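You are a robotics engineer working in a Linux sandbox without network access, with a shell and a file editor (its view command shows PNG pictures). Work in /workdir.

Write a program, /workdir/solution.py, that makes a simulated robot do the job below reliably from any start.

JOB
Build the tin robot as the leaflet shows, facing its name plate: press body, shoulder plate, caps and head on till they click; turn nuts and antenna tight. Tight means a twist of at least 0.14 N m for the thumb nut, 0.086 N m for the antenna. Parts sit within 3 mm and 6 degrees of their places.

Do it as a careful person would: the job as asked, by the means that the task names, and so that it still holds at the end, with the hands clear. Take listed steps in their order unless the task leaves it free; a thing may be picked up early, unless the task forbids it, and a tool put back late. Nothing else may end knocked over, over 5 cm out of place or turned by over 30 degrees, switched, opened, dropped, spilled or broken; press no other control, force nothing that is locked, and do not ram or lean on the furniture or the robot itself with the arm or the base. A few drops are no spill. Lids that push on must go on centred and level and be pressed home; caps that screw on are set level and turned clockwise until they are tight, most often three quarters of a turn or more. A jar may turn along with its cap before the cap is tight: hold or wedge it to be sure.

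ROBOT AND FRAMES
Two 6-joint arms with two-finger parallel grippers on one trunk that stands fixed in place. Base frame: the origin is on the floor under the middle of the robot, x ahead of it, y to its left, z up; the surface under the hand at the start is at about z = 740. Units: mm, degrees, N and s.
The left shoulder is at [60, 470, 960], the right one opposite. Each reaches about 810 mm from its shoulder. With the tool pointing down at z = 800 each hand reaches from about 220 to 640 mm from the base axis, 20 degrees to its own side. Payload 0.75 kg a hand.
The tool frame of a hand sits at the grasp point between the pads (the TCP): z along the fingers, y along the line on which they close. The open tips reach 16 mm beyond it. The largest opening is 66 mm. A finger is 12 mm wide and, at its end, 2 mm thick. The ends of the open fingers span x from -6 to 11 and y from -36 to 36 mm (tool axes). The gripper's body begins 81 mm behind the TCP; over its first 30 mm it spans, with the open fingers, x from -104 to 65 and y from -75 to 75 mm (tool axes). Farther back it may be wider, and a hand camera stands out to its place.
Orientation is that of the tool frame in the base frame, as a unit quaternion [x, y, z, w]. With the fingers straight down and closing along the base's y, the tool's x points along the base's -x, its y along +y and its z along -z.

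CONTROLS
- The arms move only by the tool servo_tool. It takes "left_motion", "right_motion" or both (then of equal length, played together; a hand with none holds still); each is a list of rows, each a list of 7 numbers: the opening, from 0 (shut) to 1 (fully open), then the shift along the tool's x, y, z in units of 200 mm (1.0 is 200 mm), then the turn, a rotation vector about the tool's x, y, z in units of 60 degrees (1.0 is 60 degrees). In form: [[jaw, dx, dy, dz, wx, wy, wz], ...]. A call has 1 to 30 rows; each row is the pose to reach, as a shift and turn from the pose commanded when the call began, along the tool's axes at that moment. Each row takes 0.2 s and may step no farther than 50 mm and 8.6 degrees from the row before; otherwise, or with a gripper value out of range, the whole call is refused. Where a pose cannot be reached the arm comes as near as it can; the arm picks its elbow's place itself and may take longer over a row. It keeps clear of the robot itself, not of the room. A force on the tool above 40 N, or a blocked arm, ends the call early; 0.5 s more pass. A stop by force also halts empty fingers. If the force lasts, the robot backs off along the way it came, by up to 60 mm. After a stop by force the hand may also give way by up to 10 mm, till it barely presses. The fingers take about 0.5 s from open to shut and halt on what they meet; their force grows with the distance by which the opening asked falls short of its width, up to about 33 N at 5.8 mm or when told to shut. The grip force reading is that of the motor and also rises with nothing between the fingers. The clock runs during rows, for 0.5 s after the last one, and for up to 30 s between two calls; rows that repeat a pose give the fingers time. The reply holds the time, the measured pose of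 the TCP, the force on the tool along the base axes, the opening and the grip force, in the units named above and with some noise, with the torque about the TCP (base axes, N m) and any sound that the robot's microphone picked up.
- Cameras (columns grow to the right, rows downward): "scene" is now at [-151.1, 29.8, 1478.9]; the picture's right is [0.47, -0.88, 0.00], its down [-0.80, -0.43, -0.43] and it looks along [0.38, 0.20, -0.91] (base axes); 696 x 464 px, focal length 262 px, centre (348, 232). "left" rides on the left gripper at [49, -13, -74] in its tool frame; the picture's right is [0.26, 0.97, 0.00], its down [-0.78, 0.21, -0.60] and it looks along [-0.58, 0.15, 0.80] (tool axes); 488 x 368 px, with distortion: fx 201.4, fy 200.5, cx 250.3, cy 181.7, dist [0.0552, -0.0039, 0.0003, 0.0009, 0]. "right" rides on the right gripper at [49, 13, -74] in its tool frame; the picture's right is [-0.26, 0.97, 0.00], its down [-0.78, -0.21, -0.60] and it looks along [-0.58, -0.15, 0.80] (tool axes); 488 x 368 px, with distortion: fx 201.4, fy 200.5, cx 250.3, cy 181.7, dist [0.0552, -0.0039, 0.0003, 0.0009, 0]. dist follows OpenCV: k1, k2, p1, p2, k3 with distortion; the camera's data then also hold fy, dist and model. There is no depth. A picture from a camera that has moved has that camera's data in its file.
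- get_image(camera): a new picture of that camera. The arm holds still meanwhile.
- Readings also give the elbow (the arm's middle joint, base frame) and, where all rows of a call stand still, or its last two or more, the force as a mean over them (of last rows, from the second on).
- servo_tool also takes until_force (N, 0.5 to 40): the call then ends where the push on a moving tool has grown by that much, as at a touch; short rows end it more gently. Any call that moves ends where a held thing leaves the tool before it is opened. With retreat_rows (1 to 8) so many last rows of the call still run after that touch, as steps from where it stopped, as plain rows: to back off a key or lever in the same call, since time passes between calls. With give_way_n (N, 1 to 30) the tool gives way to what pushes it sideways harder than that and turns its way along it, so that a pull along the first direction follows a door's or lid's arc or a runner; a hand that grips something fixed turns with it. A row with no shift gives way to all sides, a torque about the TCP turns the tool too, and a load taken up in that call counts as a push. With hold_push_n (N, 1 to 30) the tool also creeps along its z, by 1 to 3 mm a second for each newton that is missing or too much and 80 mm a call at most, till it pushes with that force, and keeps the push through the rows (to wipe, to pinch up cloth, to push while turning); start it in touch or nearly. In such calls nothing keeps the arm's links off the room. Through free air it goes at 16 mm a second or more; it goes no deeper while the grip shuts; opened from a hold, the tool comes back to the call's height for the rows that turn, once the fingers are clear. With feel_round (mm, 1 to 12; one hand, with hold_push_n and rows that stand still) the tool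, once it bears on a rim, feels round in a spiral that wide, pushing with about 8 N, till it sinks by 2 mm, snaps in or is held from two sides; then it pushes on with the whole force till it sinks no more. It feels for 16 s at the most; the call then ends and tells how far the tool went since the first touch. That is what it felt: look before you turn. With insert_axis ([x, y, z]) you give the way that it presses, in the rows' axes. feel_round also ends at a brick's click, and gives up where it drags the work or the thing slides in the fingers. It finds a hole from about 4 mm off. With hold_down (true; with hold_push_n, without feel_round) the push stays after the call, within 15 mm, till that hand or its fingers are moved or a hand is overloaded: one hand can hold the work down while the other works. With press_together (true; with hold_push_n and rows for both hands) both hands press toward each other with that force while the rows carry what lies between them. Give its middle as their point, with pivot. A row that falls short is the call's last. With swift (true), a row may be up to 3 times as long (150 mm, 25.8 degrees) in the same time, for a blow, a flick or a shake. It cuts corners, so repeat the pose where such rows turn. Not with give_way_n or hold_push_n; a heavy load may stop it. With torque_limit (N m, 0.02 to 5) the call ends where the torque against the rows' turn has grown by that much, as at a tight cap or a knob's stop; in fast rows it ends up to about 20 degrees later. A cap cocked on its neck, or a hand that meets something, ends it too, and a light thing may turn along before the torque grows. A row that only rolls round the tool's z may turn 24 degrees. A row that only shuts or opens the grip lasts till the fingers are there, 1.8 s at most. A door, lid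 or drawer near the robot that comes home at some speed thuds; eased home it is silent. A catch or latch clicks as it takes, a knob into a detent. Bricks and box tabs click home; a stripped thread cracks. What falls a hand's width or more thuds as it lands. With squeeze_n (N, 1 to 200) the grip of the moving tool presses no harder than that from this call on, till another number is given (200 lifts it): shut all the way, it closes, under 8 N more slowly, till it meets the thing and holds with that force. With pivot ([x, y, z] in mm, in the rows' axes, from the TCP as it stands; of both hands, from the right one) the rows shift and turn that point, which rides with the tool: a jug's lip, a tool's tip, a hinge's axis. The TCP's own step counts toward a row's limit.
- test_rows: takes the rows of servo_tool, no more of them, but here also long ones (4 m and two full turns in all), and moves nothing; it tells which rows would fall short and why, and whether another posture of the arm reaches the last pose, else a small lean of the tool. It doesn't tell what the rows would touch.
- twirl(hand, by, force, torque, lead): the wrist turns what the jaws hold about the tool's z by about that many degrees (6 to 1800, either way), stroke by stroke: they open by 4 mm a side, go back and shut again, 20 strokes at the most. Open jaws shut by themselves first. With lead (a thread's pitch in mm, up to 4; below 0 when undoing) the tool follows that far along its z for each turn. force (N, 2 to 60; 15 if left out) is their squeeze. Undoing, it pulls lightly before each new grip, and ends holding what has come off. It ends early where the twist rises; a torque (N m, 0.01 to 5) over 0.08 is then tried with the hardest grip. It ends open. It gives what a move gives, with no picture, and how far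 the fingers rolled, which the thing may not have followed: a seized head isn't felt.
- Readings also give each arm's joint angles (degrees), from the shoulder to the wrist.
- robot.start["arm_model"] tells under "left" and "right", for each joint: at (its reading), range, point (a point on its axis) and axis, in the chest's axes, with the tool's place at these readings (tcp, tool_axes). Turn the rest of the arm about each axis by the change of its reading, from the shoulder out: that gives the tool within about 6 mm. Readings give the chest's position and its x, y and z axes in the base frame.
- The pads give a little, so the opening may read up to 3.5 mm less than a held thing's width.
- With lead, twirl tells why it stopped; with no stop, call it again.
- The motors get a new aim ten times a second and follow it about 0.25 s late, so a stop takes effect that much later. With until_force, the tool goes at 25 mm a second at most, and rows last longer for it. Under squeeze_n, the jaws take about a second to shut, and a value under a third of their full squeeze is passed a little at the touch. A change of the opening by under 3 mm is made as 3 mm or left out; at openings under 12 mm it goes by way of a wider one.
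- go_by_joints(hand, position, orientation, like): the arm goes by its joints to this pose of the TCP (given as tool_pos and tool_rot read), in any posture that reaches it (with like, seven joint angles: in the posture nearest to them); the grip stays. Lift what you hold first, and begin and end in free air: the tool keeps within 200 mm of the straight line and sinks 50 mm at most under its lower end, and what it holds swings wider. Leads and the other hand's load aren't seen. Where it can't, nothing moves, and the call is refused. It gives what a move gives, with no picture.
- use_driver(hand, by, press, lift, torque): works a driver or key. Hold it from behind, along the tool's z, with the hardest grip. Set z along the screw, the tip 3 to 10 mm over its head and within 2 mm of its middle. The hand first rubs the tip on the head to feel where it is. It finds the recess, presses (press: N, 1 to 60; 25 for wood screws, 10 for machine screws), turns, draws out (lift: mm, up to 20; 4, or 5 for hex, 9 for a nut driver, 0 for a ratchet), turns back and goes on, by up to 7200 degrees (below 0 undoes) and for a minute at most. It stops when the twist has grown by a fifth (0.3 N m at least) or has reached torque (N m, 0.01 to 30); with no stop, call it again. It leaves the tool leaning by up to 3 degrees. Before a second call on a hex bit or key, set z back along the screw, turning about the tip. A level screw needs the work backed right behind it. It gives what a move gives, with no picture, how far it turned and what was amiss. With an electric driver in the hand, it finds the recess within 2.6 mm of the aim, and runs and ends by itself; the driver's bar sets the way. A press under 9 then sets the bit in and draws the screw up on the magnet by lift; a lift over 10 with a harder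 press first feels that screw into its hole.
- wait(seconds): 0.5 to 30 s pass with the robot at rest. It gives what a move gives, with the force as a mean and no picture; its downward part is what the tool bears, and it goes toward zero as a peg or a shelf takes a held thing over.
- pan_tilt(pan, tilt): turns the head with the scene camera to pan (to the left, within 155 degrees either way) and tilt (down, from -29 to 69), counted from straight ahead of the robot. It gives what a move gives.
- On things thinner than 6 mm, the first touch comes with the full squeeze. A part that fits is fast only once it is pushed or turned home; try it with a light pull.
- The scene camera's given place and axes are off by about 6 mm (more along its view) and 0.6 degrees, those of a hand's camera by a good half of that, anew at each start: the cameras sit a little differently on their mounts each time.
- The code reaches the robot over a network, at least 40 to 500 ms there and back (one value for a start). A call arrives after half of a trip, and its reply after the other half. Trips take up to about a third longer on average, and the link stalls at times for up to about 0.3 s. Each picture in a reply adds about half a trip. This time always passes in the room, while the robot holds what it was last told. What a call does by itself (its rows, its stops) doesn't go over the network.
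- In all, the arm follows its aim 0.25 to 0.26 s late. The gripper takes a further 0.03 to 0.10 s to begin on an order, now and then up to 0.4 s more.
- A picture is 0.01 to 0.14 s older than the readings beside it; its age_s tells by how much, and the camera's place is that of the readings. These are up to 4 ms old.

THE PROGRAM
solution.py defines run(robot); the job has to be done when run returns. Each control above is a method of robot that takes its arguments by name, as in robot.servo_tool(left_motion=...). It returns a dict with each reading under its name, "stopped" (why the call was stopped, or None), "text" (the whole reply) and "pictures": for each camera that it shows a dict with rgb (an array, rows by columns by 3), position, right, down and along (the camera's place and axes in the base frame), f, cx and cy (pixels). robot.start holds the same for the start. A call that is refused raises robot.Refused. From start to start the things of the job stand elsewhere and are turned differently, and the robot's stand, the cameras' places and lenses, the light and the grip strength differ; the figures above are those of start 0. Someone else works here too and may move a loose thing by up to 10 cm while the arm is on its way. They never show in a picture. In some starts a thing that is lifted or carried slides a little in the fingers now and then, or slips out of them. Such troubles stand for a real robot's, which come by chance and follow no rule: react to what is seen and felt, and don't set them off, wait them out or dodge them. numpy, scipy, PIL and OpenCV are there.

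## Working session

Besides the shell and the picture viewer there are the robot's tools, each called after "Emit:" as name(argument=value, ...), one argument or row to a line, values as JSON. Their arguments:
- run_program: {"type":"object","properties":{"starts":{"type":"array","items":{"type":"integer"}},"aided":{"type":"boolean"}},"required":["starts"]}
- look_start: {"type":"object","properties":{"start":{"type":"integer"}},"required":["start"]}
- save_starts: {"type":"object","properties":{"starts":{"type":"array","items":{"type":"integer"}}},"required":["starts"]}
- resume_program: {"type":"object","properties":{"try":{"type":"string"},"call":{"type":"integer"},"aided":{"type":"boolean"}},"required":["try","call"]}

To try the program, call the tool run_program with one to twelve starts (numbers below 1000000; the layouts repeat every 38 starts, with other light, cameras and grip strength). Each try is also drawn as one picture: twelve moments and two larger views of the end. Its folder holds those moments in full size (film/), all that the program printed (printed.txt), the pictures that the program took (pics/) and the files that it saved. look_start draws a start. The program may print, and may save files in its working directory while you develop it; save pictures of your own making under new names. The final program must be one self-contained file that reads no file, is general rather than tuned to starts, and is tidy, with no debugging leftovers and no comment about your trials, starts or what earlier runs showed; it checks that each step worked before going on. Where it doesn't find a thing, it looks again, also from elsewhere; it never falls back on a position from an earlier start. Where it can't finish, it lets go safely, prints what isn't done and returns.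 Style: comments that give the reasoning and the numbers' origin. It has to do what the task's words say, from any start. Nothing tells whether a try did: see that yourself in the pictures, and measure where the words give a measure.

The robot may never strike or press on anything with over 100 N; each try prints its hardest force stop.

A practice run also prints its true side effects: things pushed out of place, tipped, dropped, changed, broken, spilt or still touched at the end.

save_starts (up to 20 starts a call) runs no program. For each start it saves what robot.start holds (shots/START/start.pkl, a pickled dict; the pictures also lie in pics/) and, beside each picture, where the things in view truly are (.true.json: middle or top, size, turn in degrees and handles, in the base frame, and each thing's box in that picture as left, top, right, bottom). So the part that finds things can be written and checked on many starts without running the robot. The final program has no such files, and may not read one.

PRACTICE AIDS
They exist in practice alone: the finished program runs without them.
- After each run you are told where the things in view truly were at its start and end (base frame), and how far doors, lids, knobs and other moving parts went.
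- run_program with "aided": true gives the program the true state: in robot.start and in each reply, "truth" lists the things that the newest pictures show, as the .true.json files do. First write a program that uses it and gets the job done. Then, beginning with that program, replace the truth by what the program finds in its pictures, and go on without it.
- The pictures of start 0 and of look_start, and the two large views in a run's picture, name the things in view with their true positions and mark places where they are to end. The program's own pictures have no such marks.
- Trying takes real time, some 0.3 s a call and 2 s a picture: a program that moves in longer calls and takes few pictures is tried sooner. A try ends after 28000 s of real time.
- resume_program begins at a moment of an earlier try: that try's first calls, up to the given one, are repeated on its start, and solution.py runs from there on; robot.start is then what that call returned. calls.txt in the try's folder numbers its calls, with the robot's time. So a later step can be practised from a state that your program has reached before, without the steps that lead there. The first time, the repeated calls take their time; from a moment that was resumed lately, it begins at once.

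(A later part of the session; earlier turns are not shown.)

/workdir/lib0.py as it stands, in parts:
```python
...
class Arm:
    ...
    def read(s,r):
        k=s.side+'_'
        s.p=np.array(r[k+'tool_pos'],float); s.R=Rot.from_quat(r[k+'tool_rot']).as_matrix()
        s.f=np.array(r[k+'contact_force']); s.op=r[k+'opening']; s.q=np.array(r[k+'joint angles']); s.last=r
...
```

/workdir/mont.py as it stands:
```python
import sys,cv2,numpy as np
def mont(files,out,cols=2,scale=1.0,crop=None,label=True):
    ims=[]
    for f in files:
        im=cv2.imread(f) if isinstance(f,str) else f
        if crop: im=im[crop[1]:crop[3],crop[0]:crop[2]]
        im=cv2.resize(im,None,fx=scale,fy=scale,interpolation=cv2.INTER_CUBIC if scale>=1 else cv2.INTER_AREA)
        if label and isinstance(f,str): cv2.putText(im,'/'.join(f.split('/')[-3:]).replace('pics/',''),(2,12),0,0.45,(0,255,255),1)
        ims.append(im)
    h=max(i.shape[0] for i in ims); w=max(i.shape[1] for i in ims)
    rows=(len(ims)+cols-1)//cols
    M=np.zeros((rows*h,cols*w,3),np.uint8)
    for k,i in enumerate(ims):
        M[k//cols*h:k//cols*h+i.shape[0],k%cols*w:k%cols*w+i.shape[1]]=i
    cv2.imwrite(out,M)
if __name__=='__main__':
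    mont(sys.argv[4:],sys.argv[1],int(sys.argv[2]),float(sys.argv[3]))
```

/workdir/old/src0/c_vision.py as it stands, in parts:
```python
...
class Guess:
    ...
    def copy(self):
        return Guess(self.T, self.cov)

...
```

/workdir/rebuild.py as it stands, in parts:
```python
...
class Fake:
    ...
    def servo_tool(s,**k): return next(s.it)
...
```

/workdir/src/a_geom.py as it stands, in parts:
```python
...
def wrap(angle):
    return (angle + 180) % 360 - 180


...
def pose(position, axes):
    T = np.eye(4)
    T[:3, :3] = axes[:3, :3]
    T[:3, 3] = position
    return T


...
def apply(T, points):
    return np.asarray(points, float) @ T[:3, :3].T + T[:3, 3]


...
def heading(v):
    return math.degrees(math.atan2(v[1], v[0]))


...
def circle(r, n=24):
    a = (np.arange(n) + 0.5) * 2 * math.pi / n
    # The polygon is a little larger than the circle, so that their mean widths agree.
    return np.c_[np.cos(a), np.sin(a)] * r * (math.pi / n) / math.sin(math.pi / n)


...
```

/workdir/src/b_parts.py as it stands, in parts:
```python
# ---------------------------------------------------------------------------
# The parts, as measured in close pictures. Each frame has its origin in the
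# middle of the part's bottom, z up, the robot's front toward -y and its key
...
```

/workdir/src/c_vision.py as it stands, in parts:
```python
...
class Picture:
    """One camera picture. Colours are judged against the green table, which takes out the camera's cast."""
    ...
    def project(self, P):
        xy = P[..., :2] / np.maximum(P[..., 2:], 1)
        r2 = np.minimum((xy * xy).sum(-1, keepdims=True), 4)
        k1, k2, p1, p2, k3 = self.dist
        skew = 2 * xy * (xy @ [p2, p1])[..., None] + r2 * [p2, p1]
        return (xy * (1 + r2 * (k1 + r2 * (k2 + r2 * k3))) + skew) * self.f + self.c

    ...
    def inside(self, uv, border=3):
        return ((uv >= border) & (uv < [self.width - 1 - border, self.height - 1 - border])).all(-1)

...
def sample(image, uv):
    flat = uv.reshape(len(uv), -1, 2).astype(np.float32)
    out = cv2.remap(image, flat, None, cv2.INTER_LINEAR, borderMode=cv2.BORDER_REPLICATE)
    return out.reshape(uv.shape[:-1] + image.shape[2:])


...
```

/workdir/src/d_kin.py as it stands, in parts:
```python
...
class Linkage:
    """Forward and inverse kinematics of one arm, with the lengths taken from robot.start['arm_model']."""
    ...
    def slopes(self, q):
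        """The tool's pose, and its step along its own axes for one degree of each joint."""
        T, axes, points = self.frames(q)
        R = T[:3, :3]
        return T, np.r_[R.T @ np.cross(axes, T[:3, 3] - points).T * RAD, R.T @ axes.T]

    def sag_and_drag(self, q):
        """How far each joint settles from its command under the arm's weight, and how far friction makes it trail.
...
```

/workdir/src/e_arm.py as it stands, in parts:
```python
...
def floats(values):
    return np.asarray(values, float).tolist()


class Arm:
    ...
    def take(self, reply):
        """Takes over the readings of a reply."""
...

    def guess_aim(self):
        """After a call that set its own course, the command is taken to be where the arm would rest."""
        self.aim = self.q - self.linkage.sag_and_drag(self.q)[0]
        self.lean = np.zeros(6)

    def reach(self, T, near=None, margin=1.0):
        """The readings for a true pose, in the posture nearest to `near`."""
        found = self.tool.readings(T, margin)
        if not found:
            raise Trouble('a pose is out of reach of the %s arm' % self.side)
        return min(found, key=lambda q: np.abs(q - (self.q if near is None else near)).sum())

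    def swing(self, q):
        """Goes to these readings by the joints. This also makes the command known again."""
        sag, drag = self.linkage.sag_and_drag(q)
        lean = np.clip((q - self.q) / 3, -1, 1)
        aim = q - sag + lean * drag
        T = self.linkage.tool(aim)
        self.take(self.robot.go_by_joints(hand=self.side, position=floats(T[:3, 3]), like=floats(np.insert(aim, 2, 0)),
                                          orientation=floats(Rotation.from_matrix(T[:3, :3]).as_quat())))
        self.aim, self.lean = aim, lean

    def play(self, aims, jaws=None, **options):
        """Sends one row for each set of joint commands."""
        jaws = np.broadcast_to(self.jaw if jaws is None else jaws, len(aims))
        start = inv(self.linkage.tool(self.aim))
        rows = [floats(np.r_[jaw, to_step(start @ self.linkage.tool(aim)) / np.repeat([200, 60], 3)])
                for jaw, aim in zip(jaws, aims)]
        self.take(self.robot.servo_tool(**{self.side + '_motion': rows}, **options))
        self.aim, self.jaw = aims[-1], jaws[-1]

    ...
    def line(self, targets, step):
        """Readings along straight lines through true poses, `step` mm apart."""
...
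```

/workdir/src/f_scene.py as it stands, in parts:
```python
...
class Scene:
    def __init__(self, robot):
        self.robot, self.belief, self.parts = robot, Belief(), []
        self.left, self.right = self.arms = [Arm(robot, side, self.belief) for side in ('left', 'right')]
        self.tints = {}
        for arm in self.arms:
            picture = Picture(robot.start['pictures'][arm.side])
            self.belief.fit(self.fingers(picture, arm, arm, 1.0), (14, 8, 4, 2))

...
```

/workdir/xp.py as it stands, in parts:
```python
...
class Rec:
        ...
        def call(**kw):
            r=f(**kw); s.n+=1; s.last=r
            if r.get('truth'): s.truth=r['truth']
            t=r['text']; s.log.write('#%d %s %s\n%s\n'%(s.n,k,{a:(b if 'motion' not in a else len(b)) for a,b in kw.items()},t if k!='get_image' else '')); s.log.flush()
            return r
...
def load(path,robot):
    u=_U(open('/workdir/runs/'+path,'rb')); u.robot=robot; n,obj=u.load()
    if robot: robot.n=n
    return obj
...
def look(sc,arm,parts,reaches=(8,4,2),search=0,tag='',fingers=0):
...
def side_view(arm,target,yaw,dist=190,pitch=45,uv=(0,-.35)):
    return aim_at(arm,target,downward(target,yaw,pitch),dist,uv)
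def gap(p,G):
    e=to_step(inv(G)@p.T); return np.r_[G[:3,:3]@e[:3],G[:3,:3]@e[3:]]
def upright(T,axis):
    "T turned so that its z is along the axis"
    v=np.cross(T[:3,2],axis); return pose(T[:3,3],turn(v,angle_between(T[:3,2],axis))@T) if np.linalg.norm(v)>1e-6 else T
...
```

```bash
cd /workdir && cat runs/015_start4/out.txt | sed 's/  */ /g'
```

```text
tiny [0. 0. 0. 0. 0. 0.] [-0.01 -0.03 -0.21 0.03 0.19 0.05] [-0.01 2.05 0.91 -0.2 -0.03 -0.06] [-0.87 1.2 -3.24]
tiny [0. 0. 0. 0. 0. 0.] [ 0.02 -0.03 -0.03 -0.03 -0.02 0.01] [ 0. 2.03 0.88 -0.23 -0.05 -0.05] [-0.72 1.24 -3.26]
tiny [0. 0. 0. 0. 0. 0.] [-0.02 -0. -0.06 -0.01 0.05 -0.01] [-0.02 2.03 0.82 -0.23 -0.01 -0.06] [-0.66 1.1 -3.07]
tiny [0. 0. 0. 0. 0. 0.] [ 0. -0.04 0.01 -0.02 -0.04 0.06] [-0.01 1.99 0.83 -0.25 -0.05 -0. ] [ 1.31 -1.44 -2.15]
roll [0. 0. 0. 0. 0. 3.] [-0.01 -0.03 0.02 0.1 -0.15 2.43] [-0.03 1.96 0.85 -0.15 -0.2 -0.57] [ 4. -6. -1.]
roll [ 0. 0. 0. 0. 0. -3.] [ 0.02 -0.01 -0.2 -0.03 0.42 -2.16] [-0. 1.95 0.65 -0.17 0.23 0.27] [-2. 2.4 -4. ]
roll [0. 0. 0. 0. 0. 3.] [-0.04 -0.05 -0. 0.13 -0.21 2.2 ] [-0.04 1.9 0.65 -0.04 0.02 -0.53] [ 3.9 -4.6 -1.5]
roll [ 0. 0. 0. 0. 0. -3.] [ 0.01 -0.05 0.03 -0.01 0.01 -2.12] [-0.04 1.85 0.68 -0.06 0.03 0.35] [ 4. -4. -1.]
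j4 [0. 0. 0. 0. 0.2 0. ] [ 0. -0.03 0.01 -0. -0.01 0. ] [-0.04 1.82 0.69 -0.06 -0.18 0.36] [ 3.6 -4.3 -1.6]
j4 [0. 0. 0. 0. 0.2 0. ] [ 0.01 -0.01 -0.03 0. 0.35 -0.2 ] [-0.02 1.81 0.66 -0.05 -0.03 0.15] [ 1.1 -0.2 -1.7]
j4 [0. 0. 0. 0. 0.2 0. ] [ 0.01 0.01 -0.04 0.03 0.32 -0.05] [-0.01 1.82 0.62 -0.02 0.09 0.11] [ 3.8 -3.1 -0.9]
j4 [0. 0. 0. 0. 0.2 0. ] [-0.01 -0.06 0.09 0.01 -0.15 -0.01] [-0.03 1.76 0.71 -0.01 -0.26 0.1 ] [ 3.8 -5.8 0.5]
j4 [0. 0. 0. 0. 0.2 0. ] [ 0.01 -0.01 0.01 0.02 0.57 0.01] [-0.01 1.75 0.72 0.01 0.11 0.11] [ 0.3 -1.4 -1.9]
j4 [0. 0. 0. 0. 0.2 0. ] [ 0.01 -0.02 -0.03 -0.03 0.03 0.01] [-0. 1.73 0.7 -0.02 -0.05 0.11] [ 5. -5.3 -0.6]
j4 [0. 0. 0. 0. 0.2 0. ] [ 0.01 -0.01 0.01 0. 0.01 0. ] [ 0. 1.72 0.7 -0.02 -0.24 0.12] [ 4.6 -4.9 0. ]
j4 [0. 0. 0. 0. 0.2 0. ] [-0.02 -0.05 0.03 -0.04 0.66 -0.01] [-0.02 1.67 0.73 -0.05 0.21 0.11] [-1.9 2.1 -3.6]
j4 [ 0. 0. 0. 0. -0.5 0. ] [ 0. 0.01 -0.03 0.02 -0.94 -0. ] [-0.02 1.68 0.7 -0.04 -0.23 0.11] [ 6.9 -7.8 0.3]
j4 [ 0. 0. 0. 0. -0.5 0. ] [-0. -0.01 -0. 0. 0.01 0. ] [-0.02 1.67 0.7 -0.04 0.27 0.11] [-0.3 -0.6 -1.2]
j4 [ 0. 0. 0. 0. -0.5 0. ] [ 0.02 -0.01 -0.07 0.01 -0.64 0.01] [ 0. 1.66 0.62 -0.03 0.14 0.11] [ 0.6 -1.1 -1.4]
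j0 [0.2 0. 0. 0. 0. 0. ] [-0.02 0. -0.02 0.01 -0.25 -0.01] [-0.22 1.67 0.61 -0.02 -0.12 0.1 ] [ 5. -4.1 0. ]
j0 [0.2 0. 0. 0. 0. 0. ] [ 0.1 -0.02 -0.09 -0.05 0.61 0. ] [-0.32 1.65 0.52 -0.07 0.49 0.1 ] [-0.9 1.2 -0.7]
j0 [0.2 0. 0. 0. 0. 0. ] [ 0.22 -0.04 -0.03 0.08 -0.37 -0.02] [-0.3 1.6 0.49 0.01 0.12 0.08] [-0.3 -0.3 -0.8]
j0 [0.2 0. 0. 0. 0. 0. ] [ 0.25 -0.01 0.02 -0.06 -0.03 0.05] [-0.25 1.59 0.51 -0.05 0.1 0.14] [ 1.3 0.2 -1.5]
j0 [0.2 0. 0. 0. 0. 0. ] [ 0.33 -0.02 -0.04 -0.08 0.03 0.06] [-0.11 1.57 0.47 -0.13 0.13 0.2 ] [ 1.4 -0.6 -1.1]
j0 [0.2 0. 0. 0. 0. 0. ] [ 0.01 0.05 -0.05 0.15 -0.03 -0. ] [-0.3 1.62 0.42 0.01 0.09 0.19] [ 3.9 -2.8 -0.7]
j0 [0.2 0. 0. 0. 0. 0. ] [ 0.25 -0.05 0.06 -0.01 0.21 0. ] [-0.25 1.57 0.49 0.01 0.3 0.2 ] [-3.1 2.9 -2.2]
j0 [0.2 0. 0. 0. 0. 0. ] [ 0.25 0.07 -0.02 -0.06 -0.53 0.02] [-0.2 1.64 0.47 -0.05 -0.23 0.21] [ 6.1 -7.1 -0.1]
j0 [-0.5 0. 0. 0. 0. 0. ] [-0.03 -0.09 0.15 0.04 0.32 -0.02] [ 0.27 1.55 0.62 -0.01 0.1 0.19] [-2. 2.4 -1.9]
j0 [-0.5 0. 0. 0. 0. 0. ] [-0.28 -0.01 -0.03 -0.19 0.18 -0.02] [ 0.49 1.54 0.6 -0.2 0.27 0.18] [-2.2 2.9 -2.5]
j0 [-0.5 0. 0. 0. 0. 0. ] [-0.48 -0.01 -0.02 -0.01 -0.28 0.01] [ 0.51 1.53 0.58 -0.21 -0.01 0.19] [ 4.3 -5.8 0.9]
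j1 [0. 0.2 0. 0. 0. 0. ] [-0.06 0.01 -0.01 -0.04 0.14 -0.03] [ 0.45 1.34 0.57 -0.25 0.13 0.16] [-2.3 1.3 -2.3]
j1 [0. 0.2 0. 0. 0. 0. ] [-0. -0. -0.01 -0.04 -0.1 -0.02] [ 0.45 1.14 0.56 -0.29 0.03 0.15] [0.5 0.6 0. ]
j1 [0. 0.2 0. 0. 0. 0. ] [-0.02 -0.01 0.02 0.08 -0.04 0. ] [ 0.43 0.93 0.58 -0.21 -0.01 0.15] [-3.4 2.4 0.2]
j1 [0. 0.2 0. 0. 0. 0. ] [-0. 0.01 -0.03 -0. 0.17 -0. ] [ 0.43 0.75 0.54 -0.22 0.16 0.15] [-2.5 1.8 0.6]
j1 [0. 0.2 0. 0. 0. 0. ] [-0.01 0.01 -0.01 0.02 -0.38 -0.02] [ 0.42 0.56 0.54 -0.19 -0.22 0.12] [-0.1 -1.3 1.2]
j1 [0. 0.2 0. 0. 0. 0. ] [-0.01 0.04 0.1 0.04 0. 0.06] [ 0.4 0.4 0.64 -0.15 -0.22 0.18] [ 0.3 -0.5 1.2]
j1 [0. 0.2 0. 0. 0. 0. ] [-0.02 0.54 -0.05 0.13 0.37 -0.12] [ 0.39 0.74 0.59 -0.02 0.15 0.06] [-5.2 5.1 -2. ]
j1 [0. 0.2 0. 0. 0. 0. ] [-0.1 0. 0.02 0. -0.06 -0.1 ] [ 0.29 0.54 0.6 -0.02 0.09 -0.04] [-2.3 2.8 1.2]
j1 [ 0. -0.5 0. 0. 0. 0. ] [-0.01 0.03 -0.04 0.02 -0.15 0.05] [ 0.27 1.07 0.56 0.01 -0.06 0.01] [ 2.1 -2.2 1. ]
j1 [ 0. -0.5 0. 0. 0. 0. ] [ 0.01 -0.02 0.02 -0.06 0.11 -0.05] [ 0.28 1.55 0.58 -0.05 0.05 -0.04] [ 4.2 -4.5 -0.3]
j1 [ 0. -0.5 0. 0. 0. 0. ] [-0.02 -0.02 -0. 0.05 -0.07 0.04] [ 0.26 2.03 0.57 0. -0.03 0. ] [ 6.1 -7.3 -0.9]
j2 [0. 0. 0.2 0. 0. 0. ] [ 0.04 -0.07 0.05 -0.03 -0.07 -0.04] [ 0.29 1.96 0.42 -0.03 -0.1 -0.03] [ 6.6 -7.2 -0.3]
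j2 [0. 0. 0.2 0. 0. 0. ] [-0.01 -0.15 0.19 -0.18 -0.04 0. ] [ 0.28 1.8 0.41 -0.21 -0.15 -0.03] [ 5.3 -6.5 -1.3]
j2 [0. 0. 0.2 0. 0. 0. ] [ 0.01 -0.05 0.05 -0.06 0.2 0.01] [ 0.29 1.75 0.26 -0.27 0.05 -0.02] [ 4.5 -5.3 -0.9]
j2 [0. 0. 0.2 0. 0. 0. ] [-0.03 0.02 0.26 0.05 -0.07 -0.02] [ 0.27 1.77 0.33 -0.22 -0.02 -0.04] [ 6.7 -8.5 0.9]
j2 [0. 0. 0.2 0. 0. 0. ] [-0.02 -0.02 0.18 0.04 0.16 0.04] [ 0.24 1.75 0.31 -0.18 0.14 0. ] [ 1.6 -1.7 -0.7]
j2 [0. 0. 0.2 0. 0. 0. ] [-0.03 -0.02 0.13 -0.01 -0.14 -0.01] [ 0.22 1.74 0.24 -0.18 -0.01 -0.01] [ 5.3 -7.5 1.2]
j2 [0. 0. 0.2 0. 0. 0. ] [ 0.04 -0. 0.38 -0.02 -0.03 0.02] [ 0.26 1.73 0.42 -0.2 -0.04 0.01] [ 6.3 -8. 0.4]
j2 [0. 0. 0.2 0. 0. 0. ] [-0.01 -0.05 0.33 -0. -0.07 -0.06] [ 0.24 1.69 0.55 -0.21 -0.11 -0.05] [ 6.8 -8.6 0.1]
j2 [ 0. 0. -0.5 0. 0. 0. ] [-0. -0.04 0.04 -0.05 0.18 0.06] [ 0.24 1.65 1.09 -0.25 0.07 0. ] [ 1.6 -0.7 -1.8]
j2 [ 0. 0. -0.5 0. 0. 0. ] [ 0. -0.04 -0.19 0.05 0.09 -0.06] [ 0.24 1.61 1.4 -0.2 0.16 -0.05] [-0.3 0.5 -3. ]
j2 [ 0. 0. -0.5 0. 0. 0. ] [-0.01 -0.03 -0.29 0.07 -0.27 0.04] [ 0.23 1.58 1.61 -0.13 -0.11 -0.01] [-0.7 0. -2.7]
j3 [0. 0. 0. 0.2 0. 0. ] [-0. -0.01 -0.05 -0. 0.02 -0. ] [ 0.23 1.58 1.56 -0.33 -0.09 -0.01] [-1. -0.1 -3.3]
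j3 [0. 0. 0. 0.2 0. 0. ] [ 0.02 -0.03 -0.04 0.09 -0.01 -0.05] [ 0.25 1.55 1.52 -0.44 -0.1 -0.06] [-2.2 2.5 -3.7]
j3 [0. 0. 0. 0.2 0. 0. ] [-0.01 0.02 -0.22 0.05 0.1 -0. ] [ 0.24 1.57 1.3 -0.6 -0.01 -0.06] [-2. 2.6 -2.7]
j3 [0. 0. 0. 0.2 0. 0. ] [-0.01 0. -0.4 0.57 0.25 0.02] [ 0.23 1.57 0.9 -0.22 0.24 -0.05] [-2.1 3.3 -2.5]
j3 [0. 0. 0. 0.2 0. 0. ] [-0. -0.01 -0.03 0. 0. 0. ] [ 0.23 1.56 0.87 -0.42 0.25 -0.05] [-3.5 2.8 -2.2]
j3 [0. 0. 0. 0.2 0. 0. ] [ 0.01 -0.04 0.03 0.56 0.01 0.02] [ 0.23 1.51 0.89 -0.06 0.26 -0.02] [-3. 2.8 -1.4]
j3 [0. 0. 0. 0.2 0. 0. ] [-0.02 0. -0.06 0.04 0.02 -0.01] [ 0.22 1.51 0.84 -0.22 0.28 -0.03] [-1.9 2.5 -2. ]
j3 [0. 0. 0. 0.2 0. 0. ] [-0.01 0. -0.04 -0. -0.01 -0. ] [ 0.21 1.52 0.8 -0.42 0.27 -0.04] [-3.6 3.9 -2.3]
j3 [ 0. 0. 0. -0.5 0. 0. ] [-0. -0.06 -0.01 -0.02 -0.03 -0.05] [ 0.21 1.46 0.78 0.06 0.24 -0.09] [-3.1 2.5 -1.2]
j3 [ 0. 0. 0. -0.5 0. 0. ] [-0.04 0.02 -0.05 -0.48 0.03 -0.05] [ 0.16 1.48 0.73 0.08 0.27 -0.13] [-2.6 2.4 -2.3]
j3 [ 0. 0. 0. -0.5 0. 0. ] [ 0.02 -0.01 -0.07 -0.68 0. -0. ] [ 0.19 1.47 0.66 -0.1 0.27 -0.14] [-2.1 2. -2.3]
```

```bash
cd /workdir && python - <<'E'
from dev import *
lk=Linkage(pickle.load(open('shots/4/start.pkl','rb')),'left')
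a0,D=pickle.load(open('runs/014_start4/id.pkl','rb')); D=D[:90]
E=[];Tq=[]
for r in D:
    T,J=lk.slopes(a0+r['q']); R=T[:3,:3]
    tau=(J[:3].T@(R.T@r['f'])/1000/RAD+J[3:].T@(R.T@np.array(r['tq'])))
    E.append(r['q']-r['aims'][-1]); Tq.append(tau)
E=np.array(E);Tq=np.array(Tq)
for j in range(6):
    k,c=np.polyfit(Tq[:,j],E[:,j],1); print(j,'Nm/deg %.2f'%(1/k),'zero at %.2f'%c,'res %.3f'%(E[:,j]-k*Tq[:,j]-c).std())
print(lk.sag_and_drag(a0)); print(lk.slopes(a0)[1])
E
python - <<'E'
s=open('/workdir/src/e_arm.py').read()
s=s.replace('''        self.take(self.robot.servo_tool(**{self.side + '_motion': rows}, **options))
''','''        self.call('servo_tool', **{self.side + '_motion': rows}, **options)
''')
s=s.replace('''        self.take(self.robot.go_by_joints(hand=self.side, position=floats(T[:3, 3]), like=floats(np.insert(aim, 2, 0)),
                                          orientation=floats(Rotation.from_matrix(T[:3, :3]).as_quat())))
''','''        self.call('go_by_joints', hand=self.side, position=floats(T[:3, 3]), like=floats(np.insert(aim, 2, 0)),
                  orientation=floats(Rotation.from_matrix(T[:3, :3]).as_quat()))
''')
s=s.replace('''    def guess_aim(self):''','''    def call(self, control, **arguments):
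        reply = getattr(self.robot, control)(**arguments)
        self.take(reply)
        self.other.take(reply)

    def guess_aim(self):''')
open('/workdir/src/e_arm.py','w').write(s)
s=open('/workdir/src/f_scene.py').read()
s=s.replace("        self.tints = {}\n","        self.left.other, self.right.other = self.right, self.left\n        self.tints = {}\n")
open('/workdir/src/f_scene.py','w').write(s)
E
cat > solution.py <<'E'
import sys; sys.path.insert(0,'/workdir')
from xp import *
def run(robot):
    robot=Rec(robot); sc,st,leg=load('011_start4/ck_92.pkl',robot); L,R=sc.arms; L.other,R.other=R,L
    rng=np.random.default_rng(2)
    def goal(z,dx=0,dy=0): return upright(pose(apply(st.T,[-22,6,100+z])+[dx,dy,0],leg.T),Z)
    def tool(z,dx=0,dy=0): return goal(z,dx,dy)@inv(leg.guess.value)
    R.swing(R.reach(side_view(R,st.centre+[0,0,50],70,225,45,(0,-.2)))); L.swing(L.reach(tool(8)))
    look(sc,L,[leg,st]); look(sc,R,[leg,st])
    D=[]; bias=np.zeros(6); drag2=np.array([.36,.85,.5,.17,.1,.26])
    for k in range(50):
        dx,dy=rng.normal(0,.8,2)
        qs=[L.reach(tool(z,dx,dy)) for z in (5,5,3.5,2,.5,-1,-2.5,-4.5)]
        sag=L.linkage.sag_and_drag(qs[-1])[0]+[0,.15,.1,0,0,0]
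        d=np.sign(qs[-1]-qs[0]); d[[0,3,5]]=[1,1,1]; d[4]=0
        aims=[q-sag+d*drag2-bias for q in qs]
        aims[0]=aims[1]=qs[0]-sag-d*(drag2+[.3,0,0,.3,0,0])
        L.play(aims); g=gap(leg,goal(0)); D.append((dx,dy,g,L.q-qs[-1],L.force))
        open('out.txt','a').write('%.1f %.1f %s %s %s %s\n'%(dx,dy,g[:5],L.q-qs[-1],L.force,'IN' if g[2]<-2.2 else ''))
        if k%12==11: look(sc,L,[leg,st]); look(sc,R,[leg,st]); print(leg.guess.value[:3,3],gap(leg,goal(0))-g)
    pickle.dump(D,open('id.pkl','wb'))
E
```

```text
0 Nm/deg 1.61 zero at -0.03 res 0.247
1 Nm/deg 4.59 zero at 1.12 res 0.647
2 Nm/deg 6.85 zero at 0.58 res 0.328
3 Nm/deg 4.90 zero at -0.02 res 0.173
4 Nm/deg 14.04 zero at 0.01 res 0.231
5 Nm/deg 0.28 zero at 0.03 res 0.147
(array([ 0.  ,  1.27,  0.51, -0.01,  0.11,  0.  ]), array([0.25, 0.83, 0.53, 0.2 , 0.2 , 0.3 ]))
[[ 3.13  0.78  3.97  1.13  3.3  -0.  ]
 [-8.83  0.43  1.47 -3.26  1.14 -0.  ]
 [ 0.15  9.33  5.18 -0.   -0.   -0.  ]
 [ 0.07 -0.33 -0.33  0.94 -0.33  0.  ]
 [ 0.04  0.94  0.94  0.32  0.95  0.  ]
 [ 1.   -0.02 -0.02 -0.14 -0.   -1.  ]]
```

Emit:
resume_program(
  try="011_start4",
  call=92,
  aided=true,
)

```text
start 4: the program ran to its end; ended at 238 s after 62 calls; force stops 0; side effects: tin leg0 is still touched; tin leg0 does not stay where it was left; picture: runs/016_start4/film.png
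truly, at the start (base frame, mm): robot stand middle [473.0, 48.0, 790.0], turned 89.0 degrees; robot foot middle [609.0, 535.0, 748.0], turned 17.0 degrees; robot leg middle [460.0, 176.0, 763.0], turned -55.0 degrees; robot foot middle [472.0, 274.0, 748.0], turned 100.0 degrees; robot leg middle [596.0, 176.0, 763.0], turned -75.0 degrees; hip plate middle [346.0, 111.0, 745.0], turned -47.0 degrees; spring motor middle [315.0, 293.0, 757.0], turned 157.0 degrees; chest panel middle [631.0, 401.0, 761.0], turned -84.0 degrees; winding key middle [639.0, 328.0, 763.0], turned -84.0 degrees; robot arm middle [423.0, -224.0, 748.0], turned -83.0 degrees; robot arm middle [579.0, 4.0, 748.0], turned -1.0 degrees; neck ring middle [418.0, -162.0, 745.0], turned -12.0 degrees; crown disc middle [647.0, 157.0, 745.0], turned -103.0 degrees; thumb nut middle [406.0, 301.0, 747.0], turned 54.0 degrees; thumb nut middle [534.0, 212.0, 747.0], turned -36.0 degrees; robot body middle [440.0, 504.0, 768.0], turned 105.0 degrees
truly, at the end (base frame, mm): robot stand middle [426.0, 91.0, 790.0], turned 69.0 degrees; robot leg middle [410.0, 72.0, 863.0], turned -52.0 degrees; robot foot middle [472.0, 274.0, 748.0], turned 100.0 degrees; robot leg middle [596.0, 176.0, 763.0], turned -75.0 degrees; hip plate middle [333.0, 116.0, 745.0], turned -36.0 degrees; spring motor middle [315.0, 293.0, 757.0], turned 157.0 degrees; chest panel middle [631.0, 401.0, 761.0], turned -84.0 degrees; winding key middle [639.0, 328.0, 763.0], turned -84.0 degrees; robot arm middle [423.0, -224.0, 748.0], turned -83.0 degrees; robot arm middle [579.0, 4.0, 748.0], turned -1.0 degrees; neck ring middle [418.0, -162.0, 745.0], turned -12.0 degrees; crown disc middle [647.0, 157.0, 745.0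], turned -103.0 degrees; thumb nut middle [406.0, 301.0, 747.0], turned 54.0 degrees; thumb nut middle [534.0, 212.0, 747.0], turned -36.0 degrees; robot body middle [440.0, 504.0, 768.0], turned 105.0 degrees; shoulder plate middle [329.0, -38.0, 758.0], turned 65.0 degrees
95 look left  leg 0.81/72 stand 0.71/142 moved 1.4 
96 look right  leg 0.65/32 stand 0.74/196 moved 2.2 
109 look left  leg 0.82/71 stand 0.69/149 moved 1.0 
110 look right  leg 0.69/32 stand 0.71/183 moved 1.6 
[ 0.53 -0.02 42.2 ] [-0.14  0.19  0.12 -0.06 -0.07 -0.  ]
123 look left  leg 0.82/69 stand 0.71/144 moved 1.0 
124 look right  leg 0.70/33 stand 0.73/180 moved 0.7 
[ 0.53 -0.02 42.14] [ 0.06  0.23  0.29 -0.02 -0.09 -0.  ]
137 look left  leg 0.81/69 stand 0.71/151 moved 0.8 
138 look right  leg 0.67/30 stand 0.71/181 moved 0.6 
[ 0.51 -0.02 42.09] [-0.05  0.15  0.1  -0.03 -0.05  0.  ]
151 look left  leg 0.82/69 stand 0.71/146 moved 1.0 
152 look right  leg 0.76/35 stand 0.73/177 moved 1.3 
[ 0.49 -0.02 42.05] [ 0.05 -0.22  0.07 -0.07 -0.08 -0.  ]
```

```bash
cd /workdir && cat runs/016_start4/out.txt | sed 's/  */ /g'; grep -c 'out of reach' runs/016_start4/log.txt
```

```text
0.2 -0.4 [-0.3 -1.96 -0.66 -0.15 -0.1 ] [ 0.14 -0.19 -0.41 0.03 0.42 0.11] [0.9 0.2 9.4] 
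-0.3 -2.0 [-0.27 -2.51 -0.68 -0.34 -0.15] [-0.01 -0.45 0.06 0.12 0.04 0.02] [2.1 0.6 7.6] 
1.4 0.9 [ 0.48 0.36 -4.14 0.08 0.16] [ 0.08 0.09 -0.23 0.08 0.31 0.08] [ 0.7 -1.7 1.7] IN
-0.3 0.6 [-0.8 0.07 -0.75 -0.09 0.04] [ 0.04 -0.24 -0.31 0.1 0.51 0.12] [ 2.8 -2.6 8.8] 
0.2 -0.4 [-0.73 -1.12 -0.64 -0.05 -0.16] [ 0.17 -0.38 -0.07 -0.08 0.31 0.08] [ 3.7 -1.9 10.5] 
0.8 -0.2 [-0.47 -1.26 -0.58 -0.26 -0.12] [ 0.14 -0.5 0.14 0.08 0.08 0.08] [ 2.5 -2.4 10.5] 
-0.3 -0.6 [-2.99 -0.55 -0.51 0.15 0.09] [ 0.23 -0.48 0.09 -0.03 0.56 0.17] [-5.3 7.1 5.9] 
0.4 -0.1 [ 0.14 -0.5 -4.17 -0.16 -0.05] [ 0.02 -0.12 0.16 0.07 -0.19 0.06] [ 0.9 -1.2 2.7] IN
0.4 -0.5 [ 0.07 -0.13 -3.48 -0.18 -0.08] [-0.02 -0.35 0.44 0.06 -0.28 0.08] [ 1.1 -1.2 1.8] IN
0.1 -0.7 [-0.5 -1.66 -0.68 -0.29 -0.1 ] [ 0.07 -0.42 0. 0.12 0.13 0.03] [ 3.7 -2.2 9.3] 
0.7 0.2 [-0.41 0.21 -4.02 0.15 0.05] [ 0.11 -0.05 0.01 -0.06 0.2 0.03] [-0.3 1.2 1.7] IN
0.3 0.3 [-0.06 0.27 -3.2 -0.31 -0.17] [-0. -0.44 0.55 0.08 -0.45 -0.06] [ 1.7 -1.2 2.7] IN
-0.8 0.6 [-2.82 -1.08 -0.74 -0.34 0.1 ] [ 0.15 -0.41 -0. 0.31 0.21 0.1 ] [ 3.9 -2.7 11.4] 
1.6 -1.3 [ 1.56 -2.03 -0.7 0.09 -0.05] [ 0.1 -0.06 -0.63 -0.09 0.73 0.25] [ 3.6 -2. 9.3] 
-1.4 -1.2 [-1.84 -3.18 -0.6 0.04 -0.23] [ 0.27 -0.07 -0.65 -0.2 0.59 0.14] [ 3.6 -2.4 9.5] 
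0.7 0.1 [ 0.2 -0.85 -1.15 -0.29 0.03] [ 0.01 -0.28 -0.14 0.22 0.23 0.11] [ 1.3 -0.2 5.9] 
0.9 0.6 [ 1.02 -0.51 -2.76 -0.23 -0.13] [ 0.04 -0.14 -0.09 0.06 -0.04 0.02] [ 1.2 -1.7 2.5] IN
0.2 0.2 [-0.15 -0.37 -4.14 -0.14 -0.02] [ 0.03 -0.08 0.07 0.08 -0.11 0.15] [ 2. -2.4 1.8] IN
-0.1 0.7 [-0.84 -0.99 -0.81 0.04 -0.13] [ 0.24 -0.08 -0.59 -0.12 0.61 0.02] [ 4.1 -3.6 10.6] 
-0.9 -0.3 [-1.91 -1.64 -0.61 -0.05 -0.03] [ 0.17 -0.2 -0.4 0.01 0.55 0.15] [ 2.7 -3.3 10.1] 
0.2 1.4 [-0.19 0.92 -3.78 -0.39 -0.11] [-0.01 -0.36 0.51 0.18 -0.52 0.23] [ 2.5 -1.2 1.6] IN
-0.6 -0.9 [-1.45 -2.59 -0.71 -0.08 0.04] [ 0.16 -0.07 -0.61 0.08 0.65 0.02] [ 4. -3.8 10.6] 
-0.5 0.8 [-0.53 0.26 -2.82 0.03 -0.14] [ 0.1 -0.09 -0.17 -0.13 0.19 0.09] [ 2.6 -1.1 2.2] IN
-0.2 1.1 [-1.74 0.45 -0.81 0.01 0.15] [ 0.12 -0.23 -0.3 0.11 0.65 0.03] [ 2.5 -1.7 8.9] 
-1.5 0.9 [-1.76 0.02 -0.56 -0.36 -0.12] [ 0.02 -0.44 0.03 0.15 0.07 0.04] [ 3. -2.5 11.8] 
0.8 -1.1 [ 0.16 -0.57 -0.91 0.19 0.27] [-0.02 -0.09 -0.55 0.08 0.96 0. ] [0. 1.2 6.2] 
0.1 1.0 [-0.51 0.59 -3.52 0.07 -0.03] [ 0.11 -0.05 -0.09 -0.07 0.18 0.13] [-0.2 -0.2 1.2] IN
0.1 0.8 [-0.16 0.11 -1.89 -0.34 -0.28] [ 0.06 -0.48 0.36 0.01 -0.31 0.03] [1.6 0.1 2.8] 
1.9 0.2 [ 0.89 -0.23 -3.35 0.03 -0.07] [ 0.15 -0.17 0.08 -0.07 0.06 0.17] [ 1.7 -0.7 2.1] IN
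-0.2 -0.6 [-0.21 -0.08 -3.73 0.11 -0.17] [ 0.05 -0.17 0.15 -0.21 -0.02 0.12] [0.9 0.4 1.2] IN
0.5 -0.2 [-0.9 -2.22 -0.58 -0.39 0.06] [ 0.13 -0.32 -0.19 0.31 0.26 0.07] [ 2.9 -2.8 10.8] 
-0.1 -0.1 [-1.07 -1.61 -0.67 -0.23 -0.08] [ 0.15 -0.31 -0.19 0.09 0.27 0.06] [ 2.8 -1.2 10.4] 
0.5 -0.9 [ 0.23 -0.34 -4.53 0.19 0.04] [ 0.03 0.03 -0.05 -0.1 0.19 0.1 ] [ 2.4 -0.4 3.4] IN
-1.2 -1.9 [-1.16 -3.11 -0.37 -0.23 -0.21] [ 0.08 -0.32 -0.23 -0.01 0.24 -0.01] [ 4.5 -3.1 10.2] 
1.0 0.1 [-0.29 -0.05 -2.98 -0.09 0.07] [ 0.06 -0.28 0.21 0.11 0.04 0.07] [ 0.8 -0.2 3.3] IN
1.2 -0.0 [ 1.99 -0.72 -0.4 -0.25 -0.08] [-0.06 -0.22 -0.4 0.11 0.39 0.05] [ 2.4 -0.9 9.3] 
-0.6 0.4 [-0.64 0.44 -3.73 0.18 -0.13] [ 0.1 -0.01 -0.13 -0.22 0.19 0.12] [-0.7 1.7 1.7] IN
-0.1 -1.0 [-0.65 -2.45 -0.18 -0.22 -0.1 ] [ 0.12 -0.3 -0.3 0.08 0.37 0.09] [ 3.6 -2.8 10.3] 
-0.7 1.4 [-1.97 1.15 -0.38 -0.19 0.07] [ 0.04 -0.47 0.04 0.18 0.33 0.07] [1.1 0.4 8. ] 
0.3 0.3 [-1.22 -0.99 -0.47 -0.12 -0.11] [ 0.22 -0.38 -0.1 -0. 0.32 0.22] [ 3.4 -2.9 9.6] 
-0.2 -0.6 [-1.47 -1.18 -0.53 0.17 -0.03] [ 0.21 -0.2 -0.41 -0.14 0.72 0.28] [ 1.6 -1.3 8.4] 
0.7 -0.1 [-0.36 -1.3 -0.31 -0.27 -0.1 ] [ 0.13 -0.44 -0.02 0.11 0.19 0.23] [ 3.4 -2.8 9.7] 
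-0.6 -0.1 [-1.33 -0.39 -0.37 -0.09 -0.1 ] [ 0.09 -0.42 -0.04 -0.02 0.33 0.04] [0.8 1.4 7.7] 
-0.7 0.2 [-0.69 -0.89 -0.56 0.03 0.1 ] [ 0.05 0.04 -0.86 0.06 0.9 -0.21] [ 2.8 -2.9 11.4] 
0.9 -0.7 [ 0.27 -1.95 -0.43 -0.45 -0.01] [ 0.01 -0.43 -0.02 0.3 0.1 0.04] [ 2.9 -2.3 10.7] 
1.1 -0.5 [ 0.23 -1.4 -0.47 0.02 0.08] [ 0.11 -0.15 -0.52 0.06 0.74 0.09] [ 3.1 -2.7 10. ] 
0.1 -0.7 [-1.87 -0.77 -0.48 -0.04 -0.03] [ 0.17 -0.56 0.22 0.01 0.28 0.11] [-2.1 3. 6.8] 
-0.2 0.0 [-1.18 -0.84 -0.4 -0.15 -0.03] [ 0.11 -0.36 -0.15 0.08 0.38 0.04] [ 1.3 -1.4 9.3] 
-0.3 -0.6 [-0.23 -0.18 -3.4 0.05 -0. ] [-0.02 -0.08 -0.08 -0.03 0.19 0.09] [ 2. -1.5 2.5] IN
-0.5 -0.7 [-1.07 -0.81 -0.45 -0.29 -0.18] [ 0.03 -0.61 0.31 0.05 -0.04 0.1 ] [1. 1.2 9.6] 
0
```

```bash
cd /workdir && python - <<'E'
from dev import *
import collections
D=collections.defaultdict(list); near=[]
for s in range(38):
    th=json.load(open(f'shots/{s}/pics/000_scene.true.json'))['things']
    for t in th:
        c=np.array(t['centre'][:2]); dl=np.linalg.norm(c-[60,470]); dr=np.linalg.norm(c-[60,-470])
        v=c-([60,470] if dl<dr else [60,-470])
        D[t['name']].append((int(min(dl,dr)),int(dl),int(abs(wrap(2*(t['yaw']-heading(v)))/2)),s,t['yaw']))
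for k,v in D.items():
    v=sorted(v); d=np.array([a[0] for a in v]); print(k,len(v),'min',d.min(),'>570:',(d>570).sum(),'left>570:',sum(a[1]>570 for a in v),[(a[0],a[2],a[3]) for a in v[-7:]])
print(sorted(int(a[4]) for a in D['robot body']))
print(sorted(int(a[4]) for a in D['robot stand']))
print(sorted(int(a[4]) for a in D['hip plate']))
E
```

```text
robot stand 38 min 428 >570: 20 left>570: 23 [(647, 49, 16), (648, 52, 15), (655, 1, 3), (655, 45, 30), (655, 49, 14), (679, 49, 5), (683, 44, 26)]
robot foot 76 min 243 >570: 11 left>570: 16 [(606, 1, 24), (618, 75, 32), (631, 70, 31), (636, 31, 21), (659, 62, 14), (681, 12, 36), (684, 43, 7)]
robot leg 76 min 214 >570: 22 left>570: 28 [(635, 37, 23), (666, 6, 1), (675, 61, 12), (684, 87, 33), (710, 56, 22), (723, 22, 13), (743, 25, 2)]
hip plate 38 min 238 >570: 1 left>570: 1 [(458, 4, 4), (459, 26, 25), (459, 86, 22), (481, 41, 18), (501, 8, 5), (529, 80, 30), (579, 47, 23)]
spring motor 38 min 200 >570: 4 left>570: 4 [(549, 37, 18), (555, 26, 11), (567, 79, 19), (571, 47, 9), (604, 19, 14), (649, 80, 16), (660, 2, 2)]
chest panel 38 min 397 >570: 6 left>570: 6 [(570, 73, 18), (574, 65, 30), (575, 77, 4), (586, 60, 2), (589, 86, 21), (594, 87, 7), (595, 68, 1)]
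winding key 38 min 410 >570: 14 left>570: 14 [(596, 70, 4), (598, 50, 3), (598, 79, 21), (603, 80, 7), (608, 59, 30), (627, 54, 2), (627, 62, 1)]
robot arm 76 min 249 >570: 9 left>570: 73 [(596, 70, 15), (633, 4, 19), (667, 55, 7), (669, 66, 12), (697, 40, 4), (712, 25, 12), (732, 50, 21)]
neck ring 38 min 240 >570: 6 left>570: 24 [(565, 45, 10), (589, 23, 32), (609, 28, 18), (620, 27, 15), (653, 1, 11), (683, 40, 3), (705, 79, 21)]
crown disc 38 min 234 >570: 14 left>570: 33 [(628, 0, 36), (636, 43, 26), (639, 18, 27), (665, 74, 4), (680, 27, 1), (698, 17, 37), (701, 58, 13)]
thumb nut 75 min 215 >570: 24 left>570: 29 [(670, 61, 26), (677, 37, 31), (685, 47, 2), (691, 24, 28), (698, 6, 15), (702, 85, 8), (711, 1, 7)]
robot body 38 min 258 >570: 1 left>570: 3 [(538, 84, 17), (541, 66, 2), (542, 75, 18), (550, 83, 31), (557, 62, 35), (564, 68, 15), (645, 6, 6)]
shoulder plate 1 min 427 >570: 0 left>570: 0 [(427, 7, 0)]
[-177, -155, -154, -152, -151, -140, -135, -96, -77, -51, -42, -41, -40, -33, -29, -17, 3, 8, 8, 9, 14, 17, 24, 40, 65, 73, 80, 80, 89, 89, 102, 105, 151, 157, 159, 166, 173, 177]
[-178, -177, -174, -164, -140, -101, -95, -95, -91, -90, -90, -90, -90, -90, -90, -90, -87, -85, -83, -55, -39, -26, -21, -14, -4, 4, 10, 49, 62, 89, 90, 91, 93, 106, 127, 157, 179, 179]
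[-175, -175, -169, -161, -157, -144, -143, -115, -102, -88, -82, -74, -68, -58, -58, -50, -47, -8, -2, 15, 25, 51, 57, 79, 95, 95, 100, 101, 111, 123, 125, 129, 130, 138, 142, 147, 167, 175]
```

```bash
cd /workdir && cat > topview.py <<'E'
from dev import *
def top(pic,T=None,res=4,z=740):
    T=pic.read if T is None else T
    xs=np.arange(1000,0,-res); ys=np.arange(900,-900,-res); P=np.stack([*np.meshgrid(xs,ys,indexing='ij'),np.full((len(xs),len(ys)),z)],-1)
    C=apply(inv(T),P); uv=pic.project(C); im=sample(pic.rgb,uv); im[~pic.inside(uv,0)|(C[...,2]<1)]=0
    return np.clip(im[:,:,::-1],0,255).astype(np.uint8).copy()
if __name__=='__main__':
  ims=[]
  for s in range(0,30):
    st=pickle.load(open(f'shots/{s}/start.pkl','rb')); im=top(Picture(st['pictures']['scene']),res=4)
    for x in (300,700): cv2.line(im,(0,(1000-x)//4),(450,(1000-x)//4),(0,255,255),1)
    cv2.circle(im,((900-470)//4,940//4),500//4,(255,0,255),1); cv2.putText(im,str(s),(5,20),0,.7,(0,0,255),2); ims.append(im)
  mont(ims,'v/a.png',5,.88)
E
python topview.py
```

```text
(no output)
```

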